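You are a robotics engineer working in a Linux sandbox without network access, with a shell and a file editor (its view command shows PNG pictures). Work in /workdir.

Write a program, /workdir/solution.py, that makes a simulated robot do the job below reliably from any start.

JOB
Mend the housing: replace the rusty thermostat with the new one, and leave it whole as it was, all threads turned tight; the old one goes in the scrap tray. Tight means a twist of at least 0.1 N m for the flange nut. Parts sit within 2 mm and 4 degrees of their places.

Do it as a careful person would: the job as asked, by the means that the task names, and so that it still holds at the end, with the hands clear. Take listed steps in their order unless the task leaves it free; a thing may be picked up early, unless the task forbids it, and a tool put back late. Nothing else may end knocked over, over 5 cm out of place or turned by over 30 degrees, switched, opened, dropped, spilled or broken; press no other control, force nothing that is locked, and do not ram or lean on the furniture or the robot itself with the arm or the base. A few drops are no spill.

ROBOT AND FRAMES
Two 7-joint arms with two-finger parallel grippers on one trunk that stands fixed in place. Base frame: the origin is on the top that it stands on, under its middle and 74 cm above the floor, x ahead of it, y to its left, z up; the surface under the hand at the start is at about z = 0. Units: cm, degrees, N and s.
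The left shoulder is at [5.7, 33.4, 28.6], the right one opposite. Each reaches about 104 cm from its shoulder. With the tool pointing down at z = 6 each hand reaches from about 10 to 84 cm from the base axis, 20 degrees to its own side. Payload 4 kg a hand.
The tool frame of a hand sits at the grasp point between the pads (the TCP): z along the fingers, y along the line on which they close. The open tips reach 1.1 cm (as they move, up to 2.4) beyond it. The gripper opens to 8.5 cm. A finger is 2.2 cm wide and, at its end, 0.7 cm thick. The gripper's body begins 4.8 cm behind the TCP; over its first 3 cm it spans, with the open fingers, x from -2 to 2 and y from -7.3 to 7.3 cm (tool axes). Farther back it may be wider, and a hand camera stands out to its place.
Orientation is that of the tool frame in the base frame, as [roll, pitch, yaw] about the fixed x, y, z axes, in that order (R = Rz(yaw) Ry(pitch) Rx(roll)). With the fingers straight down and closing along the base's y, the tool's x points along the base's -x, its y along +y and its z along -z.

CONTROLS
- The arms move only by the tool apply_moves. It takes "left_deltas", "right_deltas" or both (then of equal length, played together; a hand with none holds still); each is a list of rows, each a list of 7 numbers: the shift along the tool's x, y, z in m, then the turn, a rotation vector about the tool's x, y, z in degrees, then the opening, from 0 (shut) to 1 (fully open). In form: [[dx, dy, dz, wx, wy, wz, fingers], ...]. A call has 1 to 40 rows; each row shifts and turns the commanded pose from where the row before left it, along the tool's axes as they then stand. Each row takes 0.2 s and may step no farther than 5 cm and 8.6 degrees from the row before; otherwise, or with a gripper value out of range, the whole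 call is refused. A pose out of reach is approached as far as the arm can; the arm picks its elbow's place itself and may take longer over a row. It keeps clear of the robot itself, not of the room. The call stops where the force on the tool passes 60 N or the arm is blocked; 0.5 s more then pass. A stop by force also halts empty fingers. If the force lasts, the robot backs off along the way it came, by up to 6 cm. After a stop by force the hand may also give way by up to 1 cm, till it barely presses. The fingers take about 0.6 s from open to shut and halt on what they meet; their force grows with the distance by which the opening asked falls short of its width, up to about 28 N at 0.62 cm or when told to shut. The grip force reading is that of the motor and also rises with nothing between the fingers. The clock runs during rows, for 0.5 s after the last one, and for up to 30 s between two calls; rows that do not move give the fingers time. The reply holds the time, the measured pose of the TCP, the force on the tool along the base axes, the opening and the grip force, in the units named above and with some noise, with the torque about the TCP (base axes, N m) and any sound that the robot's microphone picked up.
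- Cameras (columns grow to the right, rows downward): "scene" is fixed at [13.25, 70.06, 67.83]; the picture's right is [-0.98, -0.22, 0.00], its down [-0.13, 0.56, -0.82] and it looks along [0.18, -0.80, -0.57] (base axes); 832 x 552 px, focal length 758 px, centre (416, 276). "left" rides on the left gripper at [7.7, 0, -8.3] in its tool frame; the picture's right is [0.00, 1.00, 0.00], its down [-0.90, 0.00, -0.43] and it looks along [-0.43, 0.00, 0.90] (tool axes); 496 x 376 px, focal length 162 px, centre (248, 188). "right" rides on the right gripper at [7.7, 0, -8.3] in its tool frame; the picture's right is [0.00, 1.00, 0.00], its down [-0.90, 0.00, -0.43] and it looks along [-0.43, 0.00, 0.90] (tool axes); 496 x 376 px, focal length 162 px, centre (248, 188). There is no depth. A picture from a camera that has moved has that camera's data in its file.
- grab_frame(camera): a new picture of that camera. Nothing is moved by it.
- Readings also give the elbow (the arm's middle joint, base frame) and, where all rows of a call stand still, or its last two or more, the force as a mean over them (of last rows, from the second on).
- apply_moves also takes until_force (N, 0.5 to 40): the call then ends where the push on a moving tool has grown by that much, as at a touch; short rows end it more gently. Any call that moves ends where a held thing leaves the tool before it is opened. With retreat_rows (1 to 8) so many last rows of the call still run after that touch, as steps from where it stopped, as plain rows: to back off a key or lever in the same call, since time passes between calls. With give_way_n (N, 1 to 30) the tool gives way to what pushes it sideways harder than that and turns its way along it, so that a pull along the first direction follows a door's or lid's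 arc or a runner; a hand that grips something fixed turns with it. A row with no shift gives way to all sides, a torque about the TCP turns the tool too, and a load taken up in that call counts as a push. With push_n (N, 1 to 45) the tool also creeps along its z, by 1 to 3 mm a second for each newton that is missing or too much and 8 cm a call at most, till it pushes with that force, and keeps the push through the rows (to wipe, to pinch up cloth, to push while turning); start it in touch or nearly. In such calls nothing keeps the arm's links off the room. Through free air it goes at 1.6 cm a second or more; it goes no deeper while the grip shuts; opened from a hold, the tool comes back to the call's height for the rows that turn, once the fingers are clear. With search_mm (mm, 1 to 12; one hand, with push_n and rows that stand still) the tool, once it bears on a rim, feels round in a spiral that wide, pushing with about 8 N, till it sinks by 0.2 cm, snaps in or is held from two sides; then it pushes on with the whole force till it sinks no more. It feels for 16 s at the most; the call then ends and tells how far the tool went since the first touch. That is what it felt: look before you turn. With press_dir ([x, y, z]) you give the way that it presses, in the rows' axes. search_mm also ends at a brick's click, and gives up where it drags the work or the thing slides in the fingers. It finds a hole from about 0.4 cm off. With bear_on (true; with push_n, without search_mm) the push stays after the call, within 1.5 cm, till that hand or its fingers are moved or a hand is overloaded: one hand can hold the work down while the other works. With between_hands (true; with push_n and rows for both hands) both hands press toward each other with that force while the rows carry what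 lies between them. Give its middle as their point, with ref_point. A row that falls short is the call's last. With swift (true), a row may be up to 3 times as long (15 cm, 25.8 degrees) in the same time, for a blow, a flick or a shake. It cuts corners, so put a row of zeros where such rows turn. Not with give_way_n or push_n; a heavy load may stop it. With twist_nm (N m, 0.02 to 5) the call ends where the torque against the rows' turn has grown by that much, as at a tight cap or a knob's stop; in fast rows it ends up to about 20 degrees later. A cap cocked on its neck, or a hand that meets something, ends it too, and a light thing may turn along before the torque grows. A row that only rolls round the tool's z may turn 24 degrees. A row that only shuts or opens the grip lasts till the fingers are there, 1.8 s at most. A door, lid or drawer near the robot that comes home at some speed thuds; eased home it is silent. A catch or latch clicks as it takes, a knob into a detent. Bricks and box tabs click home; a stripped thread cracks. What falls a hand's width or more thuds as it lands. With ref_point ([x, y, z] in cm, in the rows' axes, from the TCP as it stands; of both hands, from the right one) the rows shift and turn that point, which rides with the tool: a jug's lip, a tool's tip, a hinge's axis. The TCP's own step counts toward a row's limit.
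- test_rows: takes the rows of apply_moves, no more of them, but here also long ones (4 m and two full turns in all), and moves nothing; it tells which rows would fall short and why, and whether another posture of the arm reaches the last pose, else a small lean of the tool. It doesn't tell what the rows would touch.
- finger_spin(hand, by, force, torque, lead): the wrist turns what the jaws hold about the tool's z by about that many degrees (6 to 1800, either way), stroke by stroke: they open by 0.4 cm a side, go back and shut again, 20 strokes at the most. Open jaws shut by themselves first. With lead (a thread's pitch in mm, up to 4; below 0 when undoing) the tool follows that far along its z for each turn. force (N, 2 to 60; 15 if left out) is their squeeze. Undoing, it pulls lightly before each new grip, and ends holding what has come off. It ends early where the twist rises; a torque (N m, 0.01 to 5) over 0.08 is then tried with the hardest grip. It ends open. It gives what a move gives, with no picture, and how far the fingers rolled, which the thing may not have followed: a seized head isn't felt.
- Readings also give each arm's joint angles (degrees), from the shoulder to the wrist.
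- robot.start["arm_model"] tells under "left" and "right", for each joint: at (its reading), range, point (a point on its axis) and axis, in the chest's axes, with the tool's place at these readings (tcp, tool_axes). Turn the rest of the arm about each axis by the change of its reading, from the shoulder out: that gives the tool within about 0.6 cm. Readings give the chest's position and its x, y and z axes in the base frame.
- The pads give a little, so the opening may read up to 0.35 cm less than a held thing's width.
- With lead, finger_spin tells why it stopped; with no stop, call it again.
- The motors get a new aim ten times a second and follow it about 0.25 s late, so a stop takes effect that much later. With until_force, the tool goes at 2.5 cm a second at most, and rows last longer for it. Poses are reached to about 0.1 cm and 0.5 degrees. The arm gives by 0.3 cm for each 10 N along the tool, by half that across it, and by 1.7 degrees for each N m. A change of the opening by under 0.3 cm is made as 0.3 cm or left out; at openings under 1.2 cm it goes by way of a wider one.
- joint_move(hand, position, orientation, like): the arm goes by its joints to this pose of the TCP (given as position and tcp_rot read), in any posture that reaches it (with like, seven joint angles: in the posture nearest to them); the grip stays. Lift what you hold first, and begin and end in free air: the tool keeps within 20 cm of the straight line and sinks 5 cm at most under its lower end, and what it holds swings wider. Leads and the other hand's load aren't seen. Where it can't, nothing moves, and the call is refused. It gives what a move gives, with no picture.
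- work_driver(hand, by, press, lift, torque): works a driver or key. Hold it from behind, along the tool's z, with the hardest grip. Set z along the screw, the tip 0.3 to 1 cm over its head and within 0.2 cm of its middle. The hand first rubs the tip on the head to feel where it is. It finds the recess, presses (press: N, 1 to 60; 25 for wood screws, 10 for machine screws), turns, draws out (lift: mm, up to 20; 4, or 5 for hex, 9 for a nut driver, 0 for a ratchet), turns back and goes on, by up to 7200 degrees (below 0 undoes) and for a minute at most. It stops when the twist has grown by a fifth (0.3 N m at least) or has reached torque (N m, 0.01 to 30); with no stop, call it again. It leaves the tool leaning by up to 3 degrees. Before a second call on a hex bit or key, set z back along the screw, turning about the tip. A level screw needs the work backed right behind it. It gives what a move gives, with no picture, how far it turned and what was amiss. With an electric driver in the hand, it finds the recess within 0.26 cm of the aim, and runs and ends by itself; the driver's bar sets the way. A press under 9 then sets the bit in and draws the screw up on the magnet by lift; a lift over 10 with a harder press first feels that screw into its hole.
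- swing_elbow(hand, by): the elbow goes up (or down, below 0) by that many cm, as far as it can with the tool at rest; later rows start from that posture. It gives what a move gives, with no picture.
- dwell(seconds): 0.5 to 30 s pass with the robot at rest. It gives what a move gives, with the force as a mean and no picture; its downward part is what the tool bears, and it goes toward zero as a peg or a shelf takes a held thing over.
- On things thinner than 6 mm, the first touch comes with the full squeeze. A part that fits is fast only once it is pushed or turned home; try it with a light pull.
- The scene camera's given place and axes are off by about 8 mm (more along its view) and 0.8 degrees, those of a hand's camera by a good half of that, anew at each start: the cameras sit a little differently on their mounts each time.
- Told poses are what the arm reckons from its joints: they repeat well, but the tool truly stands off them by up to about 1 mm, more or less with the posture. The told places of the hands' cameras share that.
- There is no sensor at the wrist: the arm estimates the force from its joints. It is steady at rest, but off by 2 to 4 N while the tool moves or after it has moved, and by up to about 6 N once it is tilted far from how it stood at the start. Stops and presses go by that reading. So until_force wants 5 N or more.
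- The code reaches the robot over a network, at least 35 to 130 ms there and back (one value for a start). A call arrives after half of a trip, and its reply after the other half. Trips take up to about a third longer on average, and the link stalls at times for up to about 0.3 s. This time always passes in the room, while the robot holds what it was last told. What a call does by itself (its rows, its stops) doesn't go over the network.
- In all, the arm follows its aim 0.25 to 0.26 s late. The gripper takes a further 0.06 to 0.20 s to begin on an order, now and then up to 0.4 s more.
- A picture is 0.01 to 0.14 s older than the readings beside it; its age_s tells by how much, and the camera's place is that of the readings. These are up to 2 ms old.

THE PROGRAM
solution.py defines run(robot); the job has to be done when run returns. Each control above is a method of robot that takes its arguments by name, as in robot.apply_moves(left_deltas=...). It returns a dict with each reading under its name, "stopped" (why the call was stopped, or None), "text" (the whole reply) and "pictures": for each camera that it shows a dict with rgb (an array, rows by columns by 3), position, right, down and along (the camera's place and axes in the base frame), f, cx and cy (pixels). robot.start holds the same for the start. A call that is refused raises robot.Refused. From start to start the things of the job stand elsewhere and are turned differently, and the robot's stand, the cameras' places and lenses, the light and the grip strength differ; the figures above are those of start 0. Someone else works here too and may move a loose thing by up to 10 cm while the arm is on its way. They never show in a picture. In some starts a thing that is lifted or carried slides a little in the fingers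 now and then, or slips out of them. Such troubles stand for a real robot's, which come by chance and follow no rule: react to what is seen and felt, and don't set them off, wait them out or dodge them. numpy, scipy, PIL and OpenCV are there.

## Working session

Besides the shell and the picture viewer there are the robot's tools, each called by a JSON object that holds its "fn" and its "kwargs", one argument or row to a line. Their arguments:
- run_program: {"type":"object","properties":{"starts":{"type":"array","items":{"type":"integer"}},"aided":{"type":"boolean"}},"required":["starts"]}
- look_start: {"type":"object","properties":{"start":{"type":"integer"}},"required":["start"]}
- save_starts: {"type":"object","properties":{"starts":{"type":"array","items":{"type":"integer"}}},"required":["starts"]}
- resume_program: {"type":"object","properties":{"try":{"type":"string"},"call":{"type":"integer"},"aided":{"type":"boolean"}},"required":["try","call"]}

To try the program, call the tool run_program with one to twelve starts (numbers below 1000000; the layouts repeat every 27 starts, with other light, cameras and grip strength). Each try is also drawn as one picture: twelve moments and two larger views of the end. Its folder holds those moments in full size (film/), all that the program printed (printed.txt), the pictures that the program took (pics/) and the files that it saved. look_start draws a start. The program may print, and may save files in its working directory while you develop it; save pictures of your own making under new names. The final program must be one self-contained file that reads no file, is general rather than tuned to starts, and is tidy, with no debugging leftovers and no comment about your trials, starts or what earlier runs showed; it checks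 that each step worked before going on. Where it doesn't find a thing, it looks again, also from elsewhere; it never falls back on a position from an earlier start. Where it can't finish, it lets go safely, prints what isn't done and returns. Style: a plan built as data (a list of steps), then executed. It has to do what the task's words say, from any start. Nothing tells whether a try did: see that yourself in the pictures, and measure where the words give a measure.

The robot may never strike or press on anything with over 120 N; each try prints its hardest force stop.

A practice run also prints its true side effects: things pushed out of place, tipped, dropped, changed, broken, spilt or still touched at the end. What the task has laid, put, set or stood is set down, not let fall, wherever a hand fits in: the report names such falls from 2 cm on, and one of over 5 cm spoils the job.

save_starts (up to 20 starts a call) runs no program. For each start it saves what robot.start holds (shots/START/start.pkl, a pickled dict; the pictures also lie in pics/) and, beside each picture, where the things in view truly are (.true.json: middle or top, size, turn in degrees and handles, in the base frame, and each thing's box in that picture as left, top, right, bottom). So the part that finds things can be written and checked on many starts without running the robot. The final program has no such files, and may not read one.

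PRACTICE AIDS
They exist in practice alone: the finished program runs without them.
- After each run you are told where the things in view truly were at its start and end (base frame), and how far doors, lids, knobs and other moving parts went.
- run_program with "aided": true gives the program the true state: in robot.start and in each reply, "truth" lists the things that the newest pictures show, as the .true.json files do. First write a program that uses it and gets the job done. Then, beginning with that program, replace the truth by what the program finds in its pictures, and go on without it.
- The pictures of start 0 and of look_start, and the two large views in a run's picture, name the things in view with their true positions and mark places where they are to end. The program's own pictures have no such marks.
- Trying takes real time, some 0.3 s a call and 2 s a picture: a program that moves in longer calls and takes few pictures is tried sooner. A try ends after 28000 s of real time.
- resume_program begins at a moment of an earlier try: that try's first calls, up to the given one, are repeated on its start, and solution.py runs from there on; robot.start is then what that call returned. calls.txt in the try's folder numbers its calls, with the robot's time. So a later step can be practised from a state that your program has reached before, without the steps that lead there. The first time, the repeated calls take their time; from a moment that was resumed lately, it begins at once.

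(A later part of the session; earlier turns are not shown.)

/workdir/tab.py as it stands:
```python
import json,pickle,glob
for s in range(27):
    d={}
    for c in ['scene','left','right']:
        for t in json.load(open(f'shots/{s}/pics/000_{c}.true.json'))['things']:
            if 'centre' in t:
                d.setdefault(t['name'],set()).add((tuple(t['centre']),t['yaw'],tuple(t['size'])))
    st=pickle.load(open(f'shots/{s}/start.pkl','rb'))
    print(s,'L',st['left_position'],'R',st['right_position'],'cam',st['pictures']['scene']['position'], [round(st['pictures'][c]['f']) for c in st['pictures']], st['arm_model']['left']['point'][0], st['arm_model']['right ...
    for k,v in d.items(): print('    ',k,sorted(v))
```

```bash
cd /workdir && ls -la . src dev dev/out runs | head -150 && cat src/a_base.py && cat src/b_vision.py
```

```text
.:
total 44
drwxr-xr-x  8 agent agent 4096 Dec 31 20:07 .
drwxr-xr-x 22 root  root  4096 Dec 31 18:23 ..
drwxr-xr-x  3 agent agent 4096 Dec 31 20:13 dev
drwxr-xr-x  2 agent agent 4096 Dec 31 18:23 pics
drwxr-xr-x 26 agent agent 4096 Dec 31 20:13 runs
drwxr-xr-x 29 agent agent 4096 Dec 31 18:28 shots
-rw-r--r--  1 agent agent 5485 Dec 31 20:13 solution.py
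drwxr-xr-x  2 agent agent 4096 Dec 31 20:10 src
drwxr-xr-x  3 agent agent 4096 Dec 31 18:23 start0
-rw-r--r--  1 agent agent  643 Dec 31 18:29 tab.py

dev:
total 15520
drwxr-xr-x 3 agent agent    4096 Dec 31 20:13 .
drwxr-xr-x 8 agent agent    4096 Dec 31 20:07 ..
-rw-r--r-- 1 agent agent     917 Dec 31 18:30 e1.py
-rw-r--r-- 1 agent agent    2652 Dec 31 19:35 e10.py
-rw-r--r-- 1 agent agent     820 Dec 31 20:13 e11.py
-rw-r--r-- 1 agent agent     609 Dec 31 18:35 e2.py
-rw-r--r-- 1 agent agent     322 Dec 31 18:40 e3.py
-rw-r--r-- 1 agent agent     741 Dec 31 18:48 e4.py
-rw-r--r-- 1 agent agent     292 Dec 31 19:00 e5.py
-rw-r--r-- 1 agent agent    1267 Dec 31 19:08 e6.py
-rw-r--r-- 1 agent agent    1058 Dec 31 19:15 e7.py
-rw-r--r-- 1 agent agent    2125 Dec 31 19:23 e8.py
-rw-r--r-- 1 agent agent    1551 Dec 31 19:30 e9.py
-rw-r--r-- 1 agent agent    1033 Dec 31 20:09 geo.py
-rw-r--r-- 1 agent agent    3898 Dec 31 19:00 lib0.py
-rw-r--r-- 1 agent agent    4665 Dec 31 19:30 lib1.py
-rw-r--r-- 1 agent agent 3722759 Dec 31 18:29 m_scene_0.png
-rw-r--r-- 1 agent agent 3715808 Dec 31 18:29 m_scene_1.png
-rw-r--r-- 1 agent agent 3569108 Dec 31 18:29 m_scene_2.png
-rw-r--r-- 1 agent agent     499 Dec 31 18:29 mont.py
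drwxr-xr-x 2 agent agent    4096 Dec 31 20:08 out
-rw-r--r-- 1 agent agent 2997456 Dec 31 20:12 s1.png
-rw-r--r-- 1 agent agent 1776306 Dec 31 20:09 s2.png
-rw-r--r-- 1 agent agent     859 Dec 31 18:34 sheet.py
-rw-r--r-- 1 agent agent     615 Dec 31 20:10 t1.py
-rw-r--r-- 1 agent agent    1518 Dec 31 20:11 t1a.py
-rw-r--r-- 1 agent agent    2730 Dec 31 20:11 t1b.py
-rw-r--r-- 1 agent agent    3409 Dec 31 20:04 v0.py
-rw-r--r-- 1 agent agent    2712 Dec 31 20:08 v1.py

dev/out:
total 44364
drwxr-xr-x 2 agent agent     4096 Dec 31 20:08 .
drwxr-xr-x 3 agent agent     4096 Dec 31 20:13 ..
-rw-r--r-- 1 agent agent     2149 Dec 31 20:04 mounts.pkl
-rw-r--r-- 1 agent agent     2317 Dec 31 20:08 mounts2.pkl
-rw-r--r-- 1 agent agent 45410737 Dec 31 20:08 s0.pkl

runs:
total 104
drwxr-xr-x 26 agent agent 4096 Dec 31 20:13 .
drwxr-xr-x  8 agent agent 4096 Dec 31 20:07 ..
drwxr-xr-x  3 agent agent 4096 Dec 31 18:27 002_start1
drwxr-xr-x  4 agent agent 4096 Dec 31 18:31 004_start0
drwxr-xr-x  4 agent agent 4096 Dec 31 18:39 005_start0
drwxr-xr-x  4 agent agent 4096 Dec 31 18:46 006_start0
drwxr-xr-x  4 agent agent 4096 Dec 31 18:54 007_start0
drwxr-xr-x  4 agent agent 4096 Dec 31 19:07 008_start0
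drwxr-xr-x  4 agent agent 4096 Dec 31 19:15 009_start0
drwxr-xr-x  4 agent agent 4096 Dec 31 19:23 010_start0
drwxr-xr-x  4 agent agent 4096 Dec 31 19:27 011_start0
drwxr-xr-x  4 agent agent 4096 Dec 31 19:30 012_start0
drwxr-xr-x  4 agent agent 4096 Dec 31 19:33 013_start0
drwxr-xr-x  4 agent agent 4096 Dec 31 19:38 014_start1
drwxr-xr-x  4 agent agent 4096 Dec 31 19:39 014_start10
drwxr-xr-x  4 agent agent 4096 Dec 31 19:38 014_start13
drwxr-xr-x  4 agent agent 4096 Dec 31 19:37 014_start16
drwxr-xr-x  4 agent agent 4096 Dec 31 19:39 014_start18
drwxr-xr-x  4 agent agent 4096 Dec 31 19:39 014_start2
drwxr-xr-x  4 agent agent 4096 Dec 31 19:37 014_start21
drwxr-xr-x  4 agent agent 4096 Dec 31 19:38 014_start26
drwxr-xr-x  4 agent agent 4096 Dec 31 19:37 014_start3
drwxr-xr-x  4 agent agent 4096 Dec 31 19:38 014_start6
drwxr-xr-x  4 agent agent 4096 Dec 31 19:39 014_start7
drwxr-xr-x  4 agent agent 4096 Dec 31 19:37 014_start9
drwxr-xr-x  4 agent agent 4096 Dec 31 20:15 015_start0

src:
total 20
drwxr-xr-x 2 agent agent 4096 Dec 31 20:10 .
drwxr-xr-x 8 agent agent 4096 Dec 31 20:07 ..
-rw-r--r-- 1 agent agent 1969 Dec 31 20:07 a_base.py
-rw-r--r-- 1 agent agent 7833 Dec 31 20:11 b_vision.py
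"""Change the thermostat of a coolant housing. Lengths are in cm, angles in degrees."""

from dataclasses import dataclass, field
from itertools import product

import cv2
import numpy as np
from scipy.optimize import least_squares
from scipy.spatial.transform import Rotation


# ---------------------------------------------------------------- geometry

def wrap(angle, period=360.0):
    return (angle + period / 2) % period - period / 2


def turned(vector):
    return cv2.Rodrigues(np.radians(np.asarray(vector, float)))[0]


def turn_of(rotation):
    return Rotation.from_matrix(rotation).as_rotvec(degrees=True)


def pose(place=(0, 0, 0), turn=(0, 0, 0)):
    """A 4 x 4 pose from a place and a rotation vector or matrix."""
    result = np.eye(4)
    result[:3, :3] = turn if np.ndim(turn) == 2 else turned(turn)
    result[:3, 3] = place
    return result


def standing(place, yaw=0.0):
    return pose(place, (0, 0, yaw))


def pointing_down(place, yaw=0.0):
    """A tool pose with the fingers down; at yaw 0 the camera is on the side of -x."""
    return standing(place, yaw) @ pose(turn=(0, 180, 0))


def shifted(frame, by):
    return pose(by) @ frame


def raised(frame, by):
    return shifted(frame, (0, 0, by))


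def placed(frame, points):
    return np.asarray(points, float) @ np.swapaxes(frame[..., :3, :3], -1, -2) + (
        frame[..., None, :3, 3] if frame.ndim > 2 else frame[:3, 3])


def yaw_of(frame):
    return np.degrees(np.arctan2(-frame[0, 1], frame[1, 1]))


def tilt_of(frame):
    return np.degrees(np.arccos(np.clip(frame[2, 2], -1, 1)))


def apart(first, second):
    """The distance and the angle between two poses."""
    return (np.linalg.norm(first[:3, 3] - second[:3, 3]),
            np.linalg.norm(turn_of(first[:3, :3].T @ second[:3, :3])))


def ring(radius, centre, count=16):
    angle = np.linspace(0, 2 * np.pi, count, endpoint=False)
    return np.c_[np.cos(angle), np.sin(angle), 0 * angle] * radius + centre


# ---------------------------------------------------------------- pictures

def ramp(values, zero, one):
    return np.clip((values - zero) / (one - zero), 0, 1)


class View:
    """A picture of a hand camera, in channels that are zero on the bare wooden top."""

    def __init__(self, picture, tool, width, mount):
        axes = np.array([picture["right"], picture["down"], picture["along"]]).T
        self.told = pose(picture["position"], Rotation.from_matrix(axes).as_matrix())
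        self.focal = picture["f"]
        self.centre = np.array([picture["cx"], picture["cy"]]) - 0.5
        self.tool, self.width = tool, width
        rgb = np.asarray(picture["rgb"], np.float32)
        logs = np.log(cv2.GaussianBlur(rgb, (0, 0), 0.7) + 8)
        red, yellow = logs[..., 0] - logs[..., 1], logs[..., 1] - logs[..., 2]
        light = np.log(rgb.mean(axis=2) + 8)
        wood = (abs(red - 0.27) < 0.14) & (abs(yellow - 0.36) < 0.14) & (light > 3.9)
        if not wood.any():
            wood[:] = True
        red, yellow, light = (c - np.median(c[wood]) for c in (red, yellow, light))
        foreign = ramp(np.hypot(red, yellow), 0.07, 0.2)
        self.channels = {
            "redness": red, "yellowness": yellow, "light": light,
            "foreign": foreign, "wood": 1 - foreign,
            "red": ramp(red - yellow, 0.15, 0.4) * ramp(red, 0.0, 0.1),
            "green": ramp(-red, 0.35, 0.6),
            "grey": ramp(np.hypot(red + 0.18, yellow + 0.24), 0.24, 0.1),
            "brass": ramp(yellow - red, 0.08, 0.22) * ramp(red, -0.4, -0.3)}
        self.remount(mount)
        self.channels["seen"] = self.outside_fingers(light.shape)

    def remount(self, mount):
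        self.camera = self.told @ pose(mount[:3], mount[3:])

    def pixels(self, points):
        local = (points - self.camera[:3, 3]) @ self.camera[:3, :3]
        return local[..., :2] / np.maximum(local[..., 2:], 0.5) * self.focal + self.centre

    def outside_fingers(self, shape):
        pad, tip = self.width / 2, fingertip(self.width) - 0.2
        outline = [(0, -4.8), (0.73 * pad - 0.1, -4.2), (0.73 * pad - 0.1, 0.75 * tip - 2), (pad - 0.15, tip),
                   (pad + 0.8, tip), (pad + 0.8, tip - 0.8), (pad + 1.4, tip - 0.9), (pad + 1.45, tip - 3.6),
                   (pad + 3.3, tip - 4.1), (6.2 + 0.3 * pad, -6), (9, -8.2), (0, -8.2)]
        seen = np.ones(shape, np.float32)
        for side in (1, -1):
            corners = self.pixels(placed(self.tool, [(1.1, side * y, z) for y, z in outline]))
            cv2.fillPoly(seen, [np.round(corners).astype(np.int32)], 0)
        return seen

    def sample(self, points, *names):
        """The named channels at an array (rows, columns, 3) of points."""
        at = self.pixels(points).astype(np.float32)
        return [cv2.remap(self.channels[name], at, None, cv2.INTER_LINEAR) for name in names]


@dataclass
class Edge:
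    """A line on a part across which a channel falls by about `step` along the normals."""
    channel: str
    step: float
    points: np.ndarray
    normals: np.ndarray
    reach: float = 0.15
    weight: float = 1.0
    signed: bool = True

    def shown(self, views, poses, slack):
        across = self.normals * np.clip(slack, min(0.15, self.reach), self.reach)
        points = placed(poses, np.r_[self.points - across, self.points + across])
        total, share = 0.0, 0.0
        for view in views:
            (inner, outer), (seen_in, seen_out) = (
                np.hsplit(values, 2) for values in view.sample(points, self.channel, "seen"))
            seen = seen_in * seen_out
            fall = (np.tanh((inner - outer) / self.step) * seen).mean(axis=1)
            total += fall if self.signed else abs(fall)
            share += 0.85 * seen.mean(axis=1) + 0.15
        return total / share


@dataclass
class Patch:
    """Points of a part that show one colour in all views, or, if they can be hidden, in some."""
    channel: str
    points: np.ndarray
    weight: float = 1.0
    hideable: bool = False

    def shown(self, views, poses, slack):
        points = placed(poses, self.points)
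        values, seen = np.swapaxes([view.sample(points, self.channel, "seen") for view in views], 0, 1)
        if self.hideable:
            return (values * seen).max(axis=0).mean(axis=1)
        return ((values * seen).sum(axis=0) / (0.9 * seen + 0.1).sum(axis=0)).mean(axis=1)


def round_edge(channel, step, radius, centre, count=24, **options):
    return Edge(channel, step, ring(radius, centre, count), ring(1, 0, count), **options)


def straight_edge(channel, step, start, end, normal, count=6, **options):
    points = np.linspace(start, end, 2 * count + 1)[1::2]
    return Edge(channel, step, points, np.tile(np.array(normal, float), (count, 1)), **options)


def border(low, high, z, count=5):
    """Points along the sides of a level rectangle."""
    corners = [(low[0], low[1], z), (high[0], low[1], z), (high[0], high[1], z), (low[0], high[1], z)]
    return np.concatenate([np.linspace(corners[i - 1], corners[i], count, endpoint=False) for i in range(4)])


def agreement(looks, views, poses, slack=0.0):
    """How well these edges and patches show in the views, up to 1, for each pose of an array."""
    total = sum(look.weight * look.shown(views, poses, slack) for look in looks)
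    return total / sum(look.weight for look in looks)


def varied(frame, changes):
    """The pose with each change: a shift, and a turn about its own place, both in base axes."""
    poses = np.tile(frame, (len(changes), 1, 1))
    poses[:, :3, 3] += changes[:, :3]
    poses[:, :3, :3] = Rotation.from_rotvec(changes[:, 3:], degrees=True).as_matrix() @ frame[:3, :3]
    return poses


def climb(score, frame, spread, rounds=14):
    """The best pose near `frame` and its score, by drawing poses from an ever narrower cloud."""
    random = np.random.default_rng(0)
    spread = np.array(spread, float)
    mean, cover = np.zeros(6), np.eye(6)
    for _ in range(rounds):
        draws = random.multivariate_normal(mean, cover, 160, method="eigh")
        slack = 1.5 * spread[0] * np.sqrt(cover[0, 0])
        best = draws[np.argsort(-score(varied(frame, draws * spread), slack))[:16]]
        mean, cover = best.mean(axis=0), 0.2 * cover + 0.8 * (best - mean).T @ (best - mean) / len(best)
    found = varied(frame, (mean * spread)[None])
    return found[0], score(found, 0.0)[0]


def fit(looks, views, frame, spread):
    return climb(lambda poses, slack: agreement(looks, views, poses, slack), frame, spread)


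def search(looks, views, places, yaws, spacing, count=4):
    """The best few upright poses among the given places and yaws, each fitted, the best first."""
    poses = np.tile([standing((0, 0, 0), yaw) for yaw in yaws], (len(places), 1, 1))
    poses[:, :3, 3] = np.repeat(places, len(yaws), axis=0)
    scores = np.concatenate([agreement(looks, views, poses[at:at + 8000], spacing)
                             for at in range(0, len(poses), 8000)])
    spread = (spacing / 2, spacing / 2, 0, 0, 0, (yaws[1] - yaws[0]) / 2 if len(yaws) > 1 else 0)
    found = []
    for _ in range(count):
        best = poses[scores.argmax()]
        found.append(fit(looks, views, best, spread))
        scores[np.linalg.norm(poses[:, :3, 3] - best[:3, 3], axis=1) < 3 * spacing] = -1
    return sorted(found, key=lambda item: -item[1])


def lattice(low, high, spacing, z=0.0):
    x, y = np.meshgrid(*(np.arange(a, b + spacing / 2, spacing) for a, b in zip(low, high)), indexing="ij")
    return np.dstack([x, y, np.full(x.shape, z)])


def around(place, reach, spacing):
    return lattice(place[:2] - reach, place[:2] + reach, spacing, place[2]).reshape(-1, 3)


def fingertip(width):
    """How far the fingertips reach beyond the TCP at this opening."""
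    return 2.45 - 1.4 * (max(width, 0) / 8.5) ** 2.3
```

```bash
cd /workdir && cat dev/t1.py dev/t1a.py dev/t1b.py dev/v1.py dev/geo.py dev/sheet.py
```

```text
for f in ('a_base','b_vision'): exec(open(f'/workdir/src/{f}.py').read())
import pickle,time
np.set_printoptions(precision=2,suppress=True,linewidth=200)
M=pickle.load(open('/workdir/dev/out/mounts2.pkl','rb'))
S0=pickle.load(open('/workdir/dev/out/s0.pkl','rb'))
def load(n): return pickle.load(open(f'/workdir/runs/014_start{n}/shots.pkl','rb')) if n else S0
STARTS=[1,2,3,6,7,9,10,13,16,18,21,26]
def truth(S,name): return [t for s in S for t in s['truth'] or [] if t['name']==name and 'centre' in t]
def view(s,n,cal=True): return View(s['pic'],pose(s['p'],s['R']),s['w'],M[n,s['cam']] if cal else np.zeros(6))
exec(open('/workdir/dev/t1.py').read())
HOUSING=[Patch("red",border((-5.4,-9.4),(6.4,9.4),0.4),hideable=True),Patch("wood",border((-7,-11),(8,11),0),0.5,hideable=True),
 Patch("grey",np.r_[border((-3,-6.5),(4,6.5),3,4),np.linspace((0,0,8),(0,0,14),3),np.linspace((-1,0,14),(-5,0,14),4)]),Patch("green",ring(0.3,(0,10.6,2.3),4),0.5,hideable=True)]
TRAY=[Patch("red",np.r_[border((-6.3,-4.8),(6.3,4.8),1.5),border((-3,-2),(3,2),0.5,3)]),Patch("wood",border((-7.8,-6.3),(7.8,6.3),1.5),0.5,hideable=True)]
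RIM=[round_edge("light",0.6,2.37,(0,0,2.8),32),round_edge("light",-0.6,2.68,(0,0,2.7),32,weight=0.5)]
DISC=[round_edge("foreign",0.7,2.7,(0,0,2.7),16,reach=0.7)]
for n in STARTS:
    S=load(n); h=np.mean([t['centre'] for t in truth(S[5:6],'flange nut')],0)
    V=[view(s,n,False) for s in S[3:5]]
    t=time.time(); r=search(HOUSING,V,lattice((15,-25),(50,35),1.5).reshape(-1,3),np.arange(0,360,15),1.5); t1=time.time()-t
    out=f"{n} H {r[0][0][:2,3]-h[:2]} {yaw_of(r[0][0]):.1f} {[(round(float(x[1]),2),int(apart(x[0],r[0][0])[0]),int(apart(x[0],r[0][0])[1])) for x in r]} {t1:.1f}s"
    V=[view(s,n) for s in S[3:] if s['tag'] in('over','cal')]; V=[V[i] for i in (0,1,2,5,13,16)]
    tt=truth(S,'scrap tray')[0]
    t=time.time(); r=search(TRAY,V,lattice((5,-45),(58,55),2).reshape(-1,3),np.arange(0,180,20),2); t1=time.time()-t
    out+=f" | T {r[0][0][:2,3]-tt['centre'][:2]} {wrap(yaw_of(r[0][0])-tt['yaw'],180):.1f} {[(round(float(x[1]),2),int(apart(x[0],r[0][0])[0])) for x in r]} {t1:.1f}s"
    print(out)
exec(open('/workdir/dev/t1.py').read())
TRAY=[Patch("red",border((-6.5,-5),(6.5,5),1.5)),Patch("foreign",border((-4,-3),(4,3),0.5,3),0.5),Patch("wood",border((-7.6,-6.1),(7.6,6.1),1.5),hideable=True)]
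RIM=[round_edge("light",0.6,2.39,(0,0,2.8),32),round_edge("light",-0.6,2.68,(0,0,2.7),32,weight=0.5)]
def bridge(ch,step):
    out=[]
    for side in (1,-1):
        for a,b in (((-1.9,3.0),(-0.6,4.6)),((-0.6,4.6),(0.6,4.6)),((0.6,4.6),(1.9,3.0))):
            out.append(straight_edge(ch,step,(a[0],side*0.6,a[1]),(b[0],side*0.6,b[1]),(0,side,0),signed=False))
        out.append(straight_edge(ch,step,(side*0.6,-0.6,4.6),(side*0.6,0.6,4.6),(side,0,0),signed=False))
    return out
BR=bridge("light",0.25); BR2=BR+[straight_edge("yellowness",-0.3,(-1,s*0.6,3.3),(1,s*0.6,3.3),(0,s,0),reach=0.3,weight=2) for s in (1,-1)]
def yawfit(looks,V,F):
    ys=np.arange(0,180,3.); sc=agreement(looks,V,np.array([standing(F[:3,3],y) for y in ys]),0.15)
    b=ys[sc.argmax()]; return b,sc.max(),sc[abs(wrap(ys-b,180))>25].max()
for n in STARTS:
    S=load(n)
    V=[view(s,n) for s in S[3:] if s['tag'] in('over','cal')]
    tt=truth(S,'scrap tray')[0]
    r=search(TRAY,[V[i] for i in (0,1,2,5,13,16)],lattice((5,-45),(58,55),2).reshape(-1,3),np.arange(0,180,20),2,2)
    out=f"{n} T {r[0][0][:2,3]-tt['centre'][:2]} {wrap(yaw_of(r[0][0])-tt['yaw'],180):.1f} {r[0][1]:.2f}"
    tt=truth(S,'new thermostat')[0]; c=np.array(tt['centre'])*[1,1,0]
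    F,sc=fit(RIM,V,standing(c+0.1*np.array([1,1,0])),(0.2,0.2,0,0,0,0)); out+=f" | far {F[:2,3]-c[:2]} {sc:.2f}"
    for L in (BR,BR2):
        y,a,b=yawfit(L,V,F); out+=f" y {wrap(y-tt['yaw'],180):.0f} {a:.2f}/{b:.2f}"
    print(out)
    for s in S:
        if s['tag'] in ('new above','new held','carried'):
            tt=truth([s],'new thermostat')[0]; c=np.array([*tt['centre'][:2],tt['foot_top_z'][0]]); v=[view(s,n)]
            F,sc=fit(RIM,v,standing(c+0.1*np.array([1,1,0])),(0.2,0.2,0,0,0,0)); out=f"      {s['tag']:10} {s['R'].T@(F[:3,3]-c)} {sc:.2f}"
            F2,sc=fit(RIM,v,standing(c+0.1*np.array([1,1,0])),(0.2,0.2,0.3,0,0,0)); out+=f" free z {s['R'].T@(F2[:3,3]-c)} {sc:.2f}"
            for L in (BR,BR2):
                y,a,b=yawfit(L,v,F); out+=f" y {wrap(y-tt['yaw'],180):.0f} {a:.2f}/{b:.2f}"
            print(out)
            if s['tag']=='carried': break
for s in S0:
    if s['tag'] in ('old','old above','old in tray','old held') and s['cam']!='scene':
        tt=truth([s],'rusty thermostat')[0]; c=np.array([*tt['centre'][:2],tt['foot_top_z'][0]]); v=[view(s,0)]
        F,sc=fit(RIM,v,standing(c+0.1*np.array([1,1,0])),(0.2,0.2,0,0,0,0)); y,a,b=yawfit(BR,v,F)
        print(s['tag'],s['p'],F[:3,3]-c,f"{sc:.2f} y {wrap(y-tt['yaw'],180):.0f} {a:.2f}/{b:.2f}")
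exec(open('/workdir/src/a_base.py').read())
import pickle,time
np.set_printoptions(precision=3,suppress=True,linewidth=200)
def load(n): return pickle.load(open(f'/workdir/runs/014_start{n}/shots.pkl','rb'))
STARTS=[1,2,3,6,7,9,10,13,16,18,21,26]
def housing(S):
    for s in S:
        n=[t['centre'] for t in s['truth'] or [] if t['name']=='flange nut']
        if len(n)==2: return np.mean(n,0)*[1,1,0]
class View:
    def __init__(s,pic,mount=np.zeros(6)):
        s.rgb=np.asarray(pic['rgb']).astype(np.float32)
        s.told=pose(pic['position'],Rotation.from_matrix(np.array([pic['right'],pic['down'],pic['along']]).T).as_matrix())
        s.f=pic['f']; s.c=np.array([pic['cx'],pic['cy']])-0.5; s.set(mount)
        L=np.log(cv2.GaussianBlur(s.rgb,(0,0),0.7)+8)
        u=L[...,0]-L[...,1]; w=L[...,1]-L[...,2]
        guess=(abs(u-0.27)<0.14)&(abs(w-0.36)<0.14)&(L[...,1]>3.9)
        s.u=u-np.median(u[guess]); s.w=w-np.median(w[guess])
        s.lum=np.log(s.rgb.mean(2)+8); s.lum-=np.median(s.lum[guess])
    def set(s,m): s.T=s.told@pose(m[:3],m[3:])
    def proj(s,P):
        q=(P-s.T[:3,3])@s.T[:3,:3]
        return q[...,:2]/np.maximum(q[...,2:],1e-3)*s.f+s.c
    def rect(s,img,G):
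        uv=s.proj(G).astype(np.float32)
        return cv2.remap(img,uv[...,0],uv[...,1],cv2.INTER_LINEAR,borderValue=0)
def grid(c,half,step,z=0.0):
    a=np.arange(-half,half+step/2,step)
    X,Y=np.meshgrid(c[0]-a,c[1]-a,indexing='ij')
    return np.dstack([X,Y,np.full_like(X,z)])
def spot(v,img,c,ri,ro,half):
    best=np.array(c,float)
    for h,st in ((half,0.1),(0.12,0.015)):
        P=grid(best,h,st,best[2]).reshape(-1,1,3)
        d=v.rect(img,P+ring(ro,(0,0,0)))-v.rect(img,P+ring(ri,(0,0,0)))
        sc=np.tanh(d/0.5).mean(1)-0.5*np.tanh(d/0.5).std(1)
        best=P[sc.argmax(),0]
    return best,sc.max()
MARKS=np.array([[5.88,8.87,.55],[5.88,-8.87,.55],[-4.87,8.87,.55],[-4.87,-8.87,.55],[0,4.8,10.68],[0,-4.8,10.68]])
def observe(V,H,half):
    obs=[]
    for v in V:
        for k,m in enumerate(MARKS):
            c=placed(H,m)
            p,sc=spot(v,v.u,c,0.4,0.95,half) if k<4 else spot(v,v.w,c,0.15,0.55,half*0.8)
            if sc>(0.4 if k<4 else 0.2): obs.append((v,k,v.proj(p),sc))
    return obs
def calib(V,H,marks=MARKS):
    x=np.r_[np.zeros(6),H[:2,3],yaw_of(H)]
    for half,fs in ((1.3,1.5),(0.4,0.4)):
        obs=observe(V,standing((*x[6:8],0),x[8]),half)
        def res(x):
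            for v in V: v.set(x[:6])
            P=placed(standing((*x[6:8],0),x[8]),marks)
            return np.r_[np.concatenate([v.proj(P[k])-uv for v,k,uv,sc in obs]),x[:6]*0.2]
        r=least_squares(res,x,loss='cauchy',f_scale=fs); x=r.x; res(x)
    return x,obs,r.fun[:-6].reshape(-1,2)
exec(open('/workdir/dev/v1.py').read())
M=pickle.load(open('/workdir/dev/out/mounts2.pkl','rb'))
S0=pickle.load(open('/workdir/dev/out/s0.pkl','rb'))
def tile(v,F,a,b,half,px=440,label='',gamma=0.8,lines=True):
    t=np.linspace(-half,half,px); A,B=np.meshgrid(t,-t)
    P=placed(F,(A[...,None]*np.array(a,float)+B[...,None]*np.array(b,float)).reshape(-1,3)).reshape(px,px,3)
    im=np.ascontiguousarray((255*np.clip(v.rect(v.rgb,P)[...,::-1]/255,0,1)**gamma).astype(np.uint8))
    if lines:
      for i in np.arange(-int(half),int(half)+1):
        for j in np.arange(-int(half),int(half)+1):
            cv2.circle(im,(int(round((i+half)/2/half*(px-1))),int(round((half-j)/2/half*(px-1)))),2,(255,255,0) if i or j else (0,0,255),-1)
    cv2.putText(im,label,(5,18),0,0.55,(0,255,255),2); return im
def sheet(t,cols,f):
    while len(t)%cols: t.append(0*t[0])
    cv2.imwrite(f,np.vstack([np.hstack(t[i:i+cols]) for i in range(0,len(t),cols)]))
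def truth(s,name): return [t for t in s['truth'] if t['name']==name and 'centre' in t]
import sys,cv2,numpy as np,glob,os
def sheet(files,out,cols=3,scale=1.0,crop=None):
    ims=[]
    for f in files:
        im=cv2.imread(f)
        if crop: im=im[crop[1]:crop[3],crop[0]:crop[2]]
        im=cv2.resize(im,None,fx=scale,fy=scale,interpolation=cv2.INTER_CUBIC if scale>1 else cv2.INTER_AREA)
        cv2.putText(im,os.path.basename(f)[:-4],(4,16),0,0.5,(0,255,255),1)
        ims.append(im)
    h=max(i.shape[0] for i in ims); w=max(i.shape[1] for i in ims)
    ims=[cv2.copyMakeBorder(i,0,h-i.shape[0],0,w-i.shape[1],0) for i in ims]
    while len(ims)%cols: ims.append(np.zeros_like(ims[0]))
    cv2.imwrite(out,np.vstack([np.hstack(ims[i:i+cols]) for i in range(0,len(ims),cols)]))
if __name__=='__main__':
    a=sys.argv
    crop=None
    if a[4]!='-': crop=[int(x) for x in a[4].split(',')]
    sheet(a[5:],a[1],int(a[2]),float(a[3]),crop)
```

```bash
cd /workdir && cat dev/lib1.py dev/e11.py; cat dev/tab.py; cat start0/pics/000_left.json; cat shots/0/pics/*scene*.true.json 2>/dev/null | head -100; ls shots/0 shots/0/pics
```

```text
import numpy as np, cv2, pickle, os, time
from scipy.spatial.transform import Rotation as Rot

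def rpy(r): return Rot.from_euler('xyz', r, degrees=True).as_matrix()
def rotv(v): return Rot.from_rotvec(v, degrees=True).as_matrix()
def wrap(a,period=360.0): return (a+period/2)%period-period/2
def down(yaw=0.0, tilt=0.0):
    return rotv([0,0,yaw]) @ np.diag([-1.,1,-1]) @ rotv([0,-tilt,0])
def yaw_of(R): return np.degrees(np.arctan2(-R[0,1],R[1,1]))
def tr(rep,*names):
    for t in rep.get('truth') or []:
        if 'centre' in t and any(n in t['name'] for n in names): print('   T',t['name'],t['centre'],t['yaw'],t['tilt'],t['size'],t['foot_top_z'])
def short(rep,side):
    other='right' if side=='left' else 'left'
    return ' | '.join(l for l in rep['text'].split('\n') if not l.startswith((other,'chest')) and 'elbow' not in l).replace(side+'_','')
SHOTS=[]
class Arm:
    def __init__(s, robot, side):
        s.r=robot; s.side=side; s.sg=1 if side=='left' else -1; s.take(robot.start); s.sync(); s.grip=1.0 if robot.start[side+'_grasp_force']<5 else 0.0
        if s.grip: s.grip=min(1,s.w/8.5)
        s.base=np.array([6,33.*s.sg])
    def take(s, rep):
        s.rep=rep
        s.p=np.array(rep[s.side+'_position'],float); s.R=rpy(rep[s.side+'_tcp_rot']); s.q=np.array(rep[s.side+'_joint angles'])
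        s.f=np.array(rep[s.side+'_force']); s.w=rep[s.side+'_gripper_width']; s.t=np.array(rep[s.side+'_wrist_torque'])
    def sync(s): s.cp=s.p.copy(); s.cR=s.R.copy()
    def bearing(s,p): return np.degrees(np.arctan2(p[1]-s.base[1],p[0]-s.base[0]))
    def log(s,tag):
        print(s.side[0],tag,'p',s.p,'yaw %.1f'%yaw_of(s.R),'tilt %.1f'%np.degrees(np.arccos(min(1,-s.R[2,2]))),'F',s.f,'Tz',s.t[2],'w',s.w,s.rep[s.side+'_grasp_force'],'j3,7',s.q[[2,6]],'t',s.rep['clock'],(s.rep['stopped'] or '')[:90])
    def send(s,rows,**kw):
        rows=[[float(x) for x in r] for r in rows]
        for i in range(0,len(rows),40):
            rep=s.r.apply_moves(**{s.side+'_deltas':rows[i:i+40]},**kw); s.take(rep)
            if rep['stopped']: break
        return rep
    def go(s,p=None,R=None,step=4.0,turn=8.0,grip=None,still=0,dyaw=None,**kw):
        p=s.cp if p is None else np.array(p,float); R=s.cR if R is None else R
        if grip is not None: s.grip=grip
        if dyaw is None:
            dyaw=wrap(yaw_of(R)-yaw_of(s.cR))
            if abs(dyaw)>20:
                j7=s.q[6]+s.sg*(wrap(s.bearing(p)-s.bearing(s.p))-dyaw)
                dyaw+=s.sg*(j7-wrap(j7))
        lean=Rot.from_matrix((rotv([0,0,dyaw])@s.cR).T@R).as_rotvec(degrees=True)
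        n=int(max(1,np.ceil(np.linalg.norm(p-s.cp)/step),np.ceil((abs(dyaw)+np.linalg.norm(lean))/turn)))
        rows=[];Rc=s.cR
        for i in range(1,n+1):
            Rn=rotv([0,0,dyaw*i/n])@s.cR@rotv(lean*i/n)
            rows.append([*(Rc.T@(p-s.cp)/n/100),*Rot.from_matrix(Rc.T@Rn).as_rotvec(degrees=True),s.grip]); Rc=Rn
        rep=s.send(rows+[[0,0,0,0,0,0,s.grip]]*still,**kw)
        s.cp=p.copy(); s.cR=R.copy()
        s.log('go %s'%np.round(p,2))
        if rep['stopped']: s.sync()
        elif np.linalg.norm(s.p-p)>0.8: raise RuntimeError('short')
        return rep
    def fine(s,p=None,R=None,tol=0.04,**kw):
        p=s.cp.copy() if p is None else np.array(p,float); R=s.cR.copy() if R is None else R
        s.go(p,R,**kw)
        for i in range(3):
            e=p-s.p; E=R@s.R.T
            if np.abs(e).max()<tol and Rot.from_matrix(E).magnitude()<np.radians(0.3): break
            s.go(s.cp+e,E@s.cR)
        s.cp=p.copy(); s.cR=R.copy()
    def upright(s,p,yaw):
        d=s.bearing(p); R=down(yaw)
        like=[-d*s.sg,25,0,110,0,45,wrap(180+s.sg*(d-yaw))]
        rep=s.r.joint_move(hand=s.side,position=[float(x) for x in p],orientation=[float(x) for x in Rot.from_matrix(R).as_euler('xyz',degrees=True)],like=[float(x) for x in like])
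        s.take(rep); s.cp=np.array(p,float); s.cR=R; s.log('JM')
    def spin(s,**kw):
        rep=s.r.finger_spin(hand=s.side,**kw); s.take(rep); s.sync(); s.grip=0 if s.w<1.6 else s.w/8.5; s.log('SPIN %s rolled %s strokes %s'%(kw,rep.get('fingers rolled'),rep.get('strokes'))); return rep
    def pic(s,tag='',cam=None):
        rep=s.r.grab_frame(camera=cam or s.side)
        SHOTS.append(dict(tag=tag,side=s.side,cam=cam or s.side,p=s.p.copy(),R=s.R.copy(),w=s.w,pic=rep['pictures'][cam or s.side],truth=rep.get('truth')))
        return rep
    def stroke(s,by,opening=0.27,pitch=0.125):
        n=int(np.ceil(abs(by)/24)); dz=pitch*by/360/100
        rows=[[0,0,0,0,0,0,0]]+[[0,0,dz/n,0,0,by/n,0]]*n
        return rows
def run(robot):
    try: main(robot)
    finally: pickle.dump(SHOTS,open('shots.pkl','wb'))
def main(robot):
    L=Arm(robot,'left'); L.log('start')
    def nut(rep):
        for t in rep.get('truth') or []:
            if t['name']=='flange nut' and t['centre'][2]>5: return t['yaw'],t['foot_top_z']
    for k in range(6):
        rep=L.spin(by=720,lead=1.25,force=20,torque=0.12); print(nut(L.pic()))
        if 'torque asked' in (rep['stopped'] or '') : break
        n=nut(L.pic()); L.go([36,10.8,n[1][0]+2.85])
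    print(short(rep,'left'))
    y=nut(L.pic())[0]; y=yaw_of(L.R)+wrap(y+90-yaw_of(L.R),60)
    L.go([36,10.8,12.78],down(y),grip=0.3); L.go(grip=0,still=3)
    for k in range(14):
        rep=L.send([[0,0,0,0,0,4,0]]+[[0,0,0,0,0,0,0]]*2)
        print(k,'yaw %.1f'%yaw_of(L.R),'Tz',L.t[2],'w',L.w,nut(L.pic()),rep['stopped'],[l for l in rep['text'].split('\n') if 'sound' in l or 'heard' in l])
{"position": [37.64, 29.93, 44.72], "right": [0.0007, 1.0, -0.0004], "down": [0.9031, -0.0005, 0.4295], "along": [0.4295, -0.0007, -0.9031], "f": 162.0, "cx": 248.0, "cy": 188.0, "age_s": 0.028}{"time_s": 0.0, "things": [{"name": "new thermostat", "centre": [21.8, 13.7, 2.3], "size": [5.4, 5.4, 4.6], "yaw": 158.0, "tilt": 0, "foot_top_z": [0.0, 4.6], "box": [417, 432, 465, 478]}, {"name": "water outlet", "centre": [34.8, 6.0, 11.5], "size": [11.8, 9.3, 8.1], "yaw": -90.0, "tilt": 0, "foot_top_z": [7.5, 15.6], "box": [309, 303, 386, 388]}, {"name": "flange nut", "centre": [36.0, 10.8, 10.5], "size": [1.7, 1.7, 1.1], "yaw": -90.0, "tilt": 0, "foot_top_z": [9.9, 11.0], "box": [316, 354, 332, 371]}, {"name": "flange nut", "centre": [36.0, 1.2, 10.5], "size": [1.7, 1.7, 1.1], "yaw": -90.0, "tilt": 0, "foot_top_z": [9.9, 11.0]}, {"name": "scrap tray", "top": [20.0, -13.0, 0.4], "size": [13.0, 10.0], "yaw": -105.0}, {"name": "leaflet", "centre": [64.9, 2.7, 13.3], "size": [42.0, 19.3, 26.5], "yaw": -98.0, "tilt": 0, "foot_top_z": [0.0, 26.5], "box": [0, 99, 280, 484]}, {"name": "scrap tray", "centre": [20.0, -13.0, 1.5], "size": [14.0, 11.0, 3.0], "yaw": -105.0, "tilt": 0, "foot_top_z": [0.0, 3.0], "box": [433, 274, 530, 364]}, {"name": "rust loosener can", "centre": [75.2, -36.0, 11.0], "size": [6.6, 6.6, 22.0], "yaw": -95.0, "tilt": 0, "foot_top_z": [0.0, 22.0], "box": [159, 75, 213, 170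]}]}shots/0:
pics
start.pkl

shots/0/pics:
000_left.json
000_left.png
000_left.true.json
000_right.json
000_right.png
000_right.true.json
000_scene.json
000_scene.png
000_scene.true.jsoncat: dev/tab.py: No such file or directory
```

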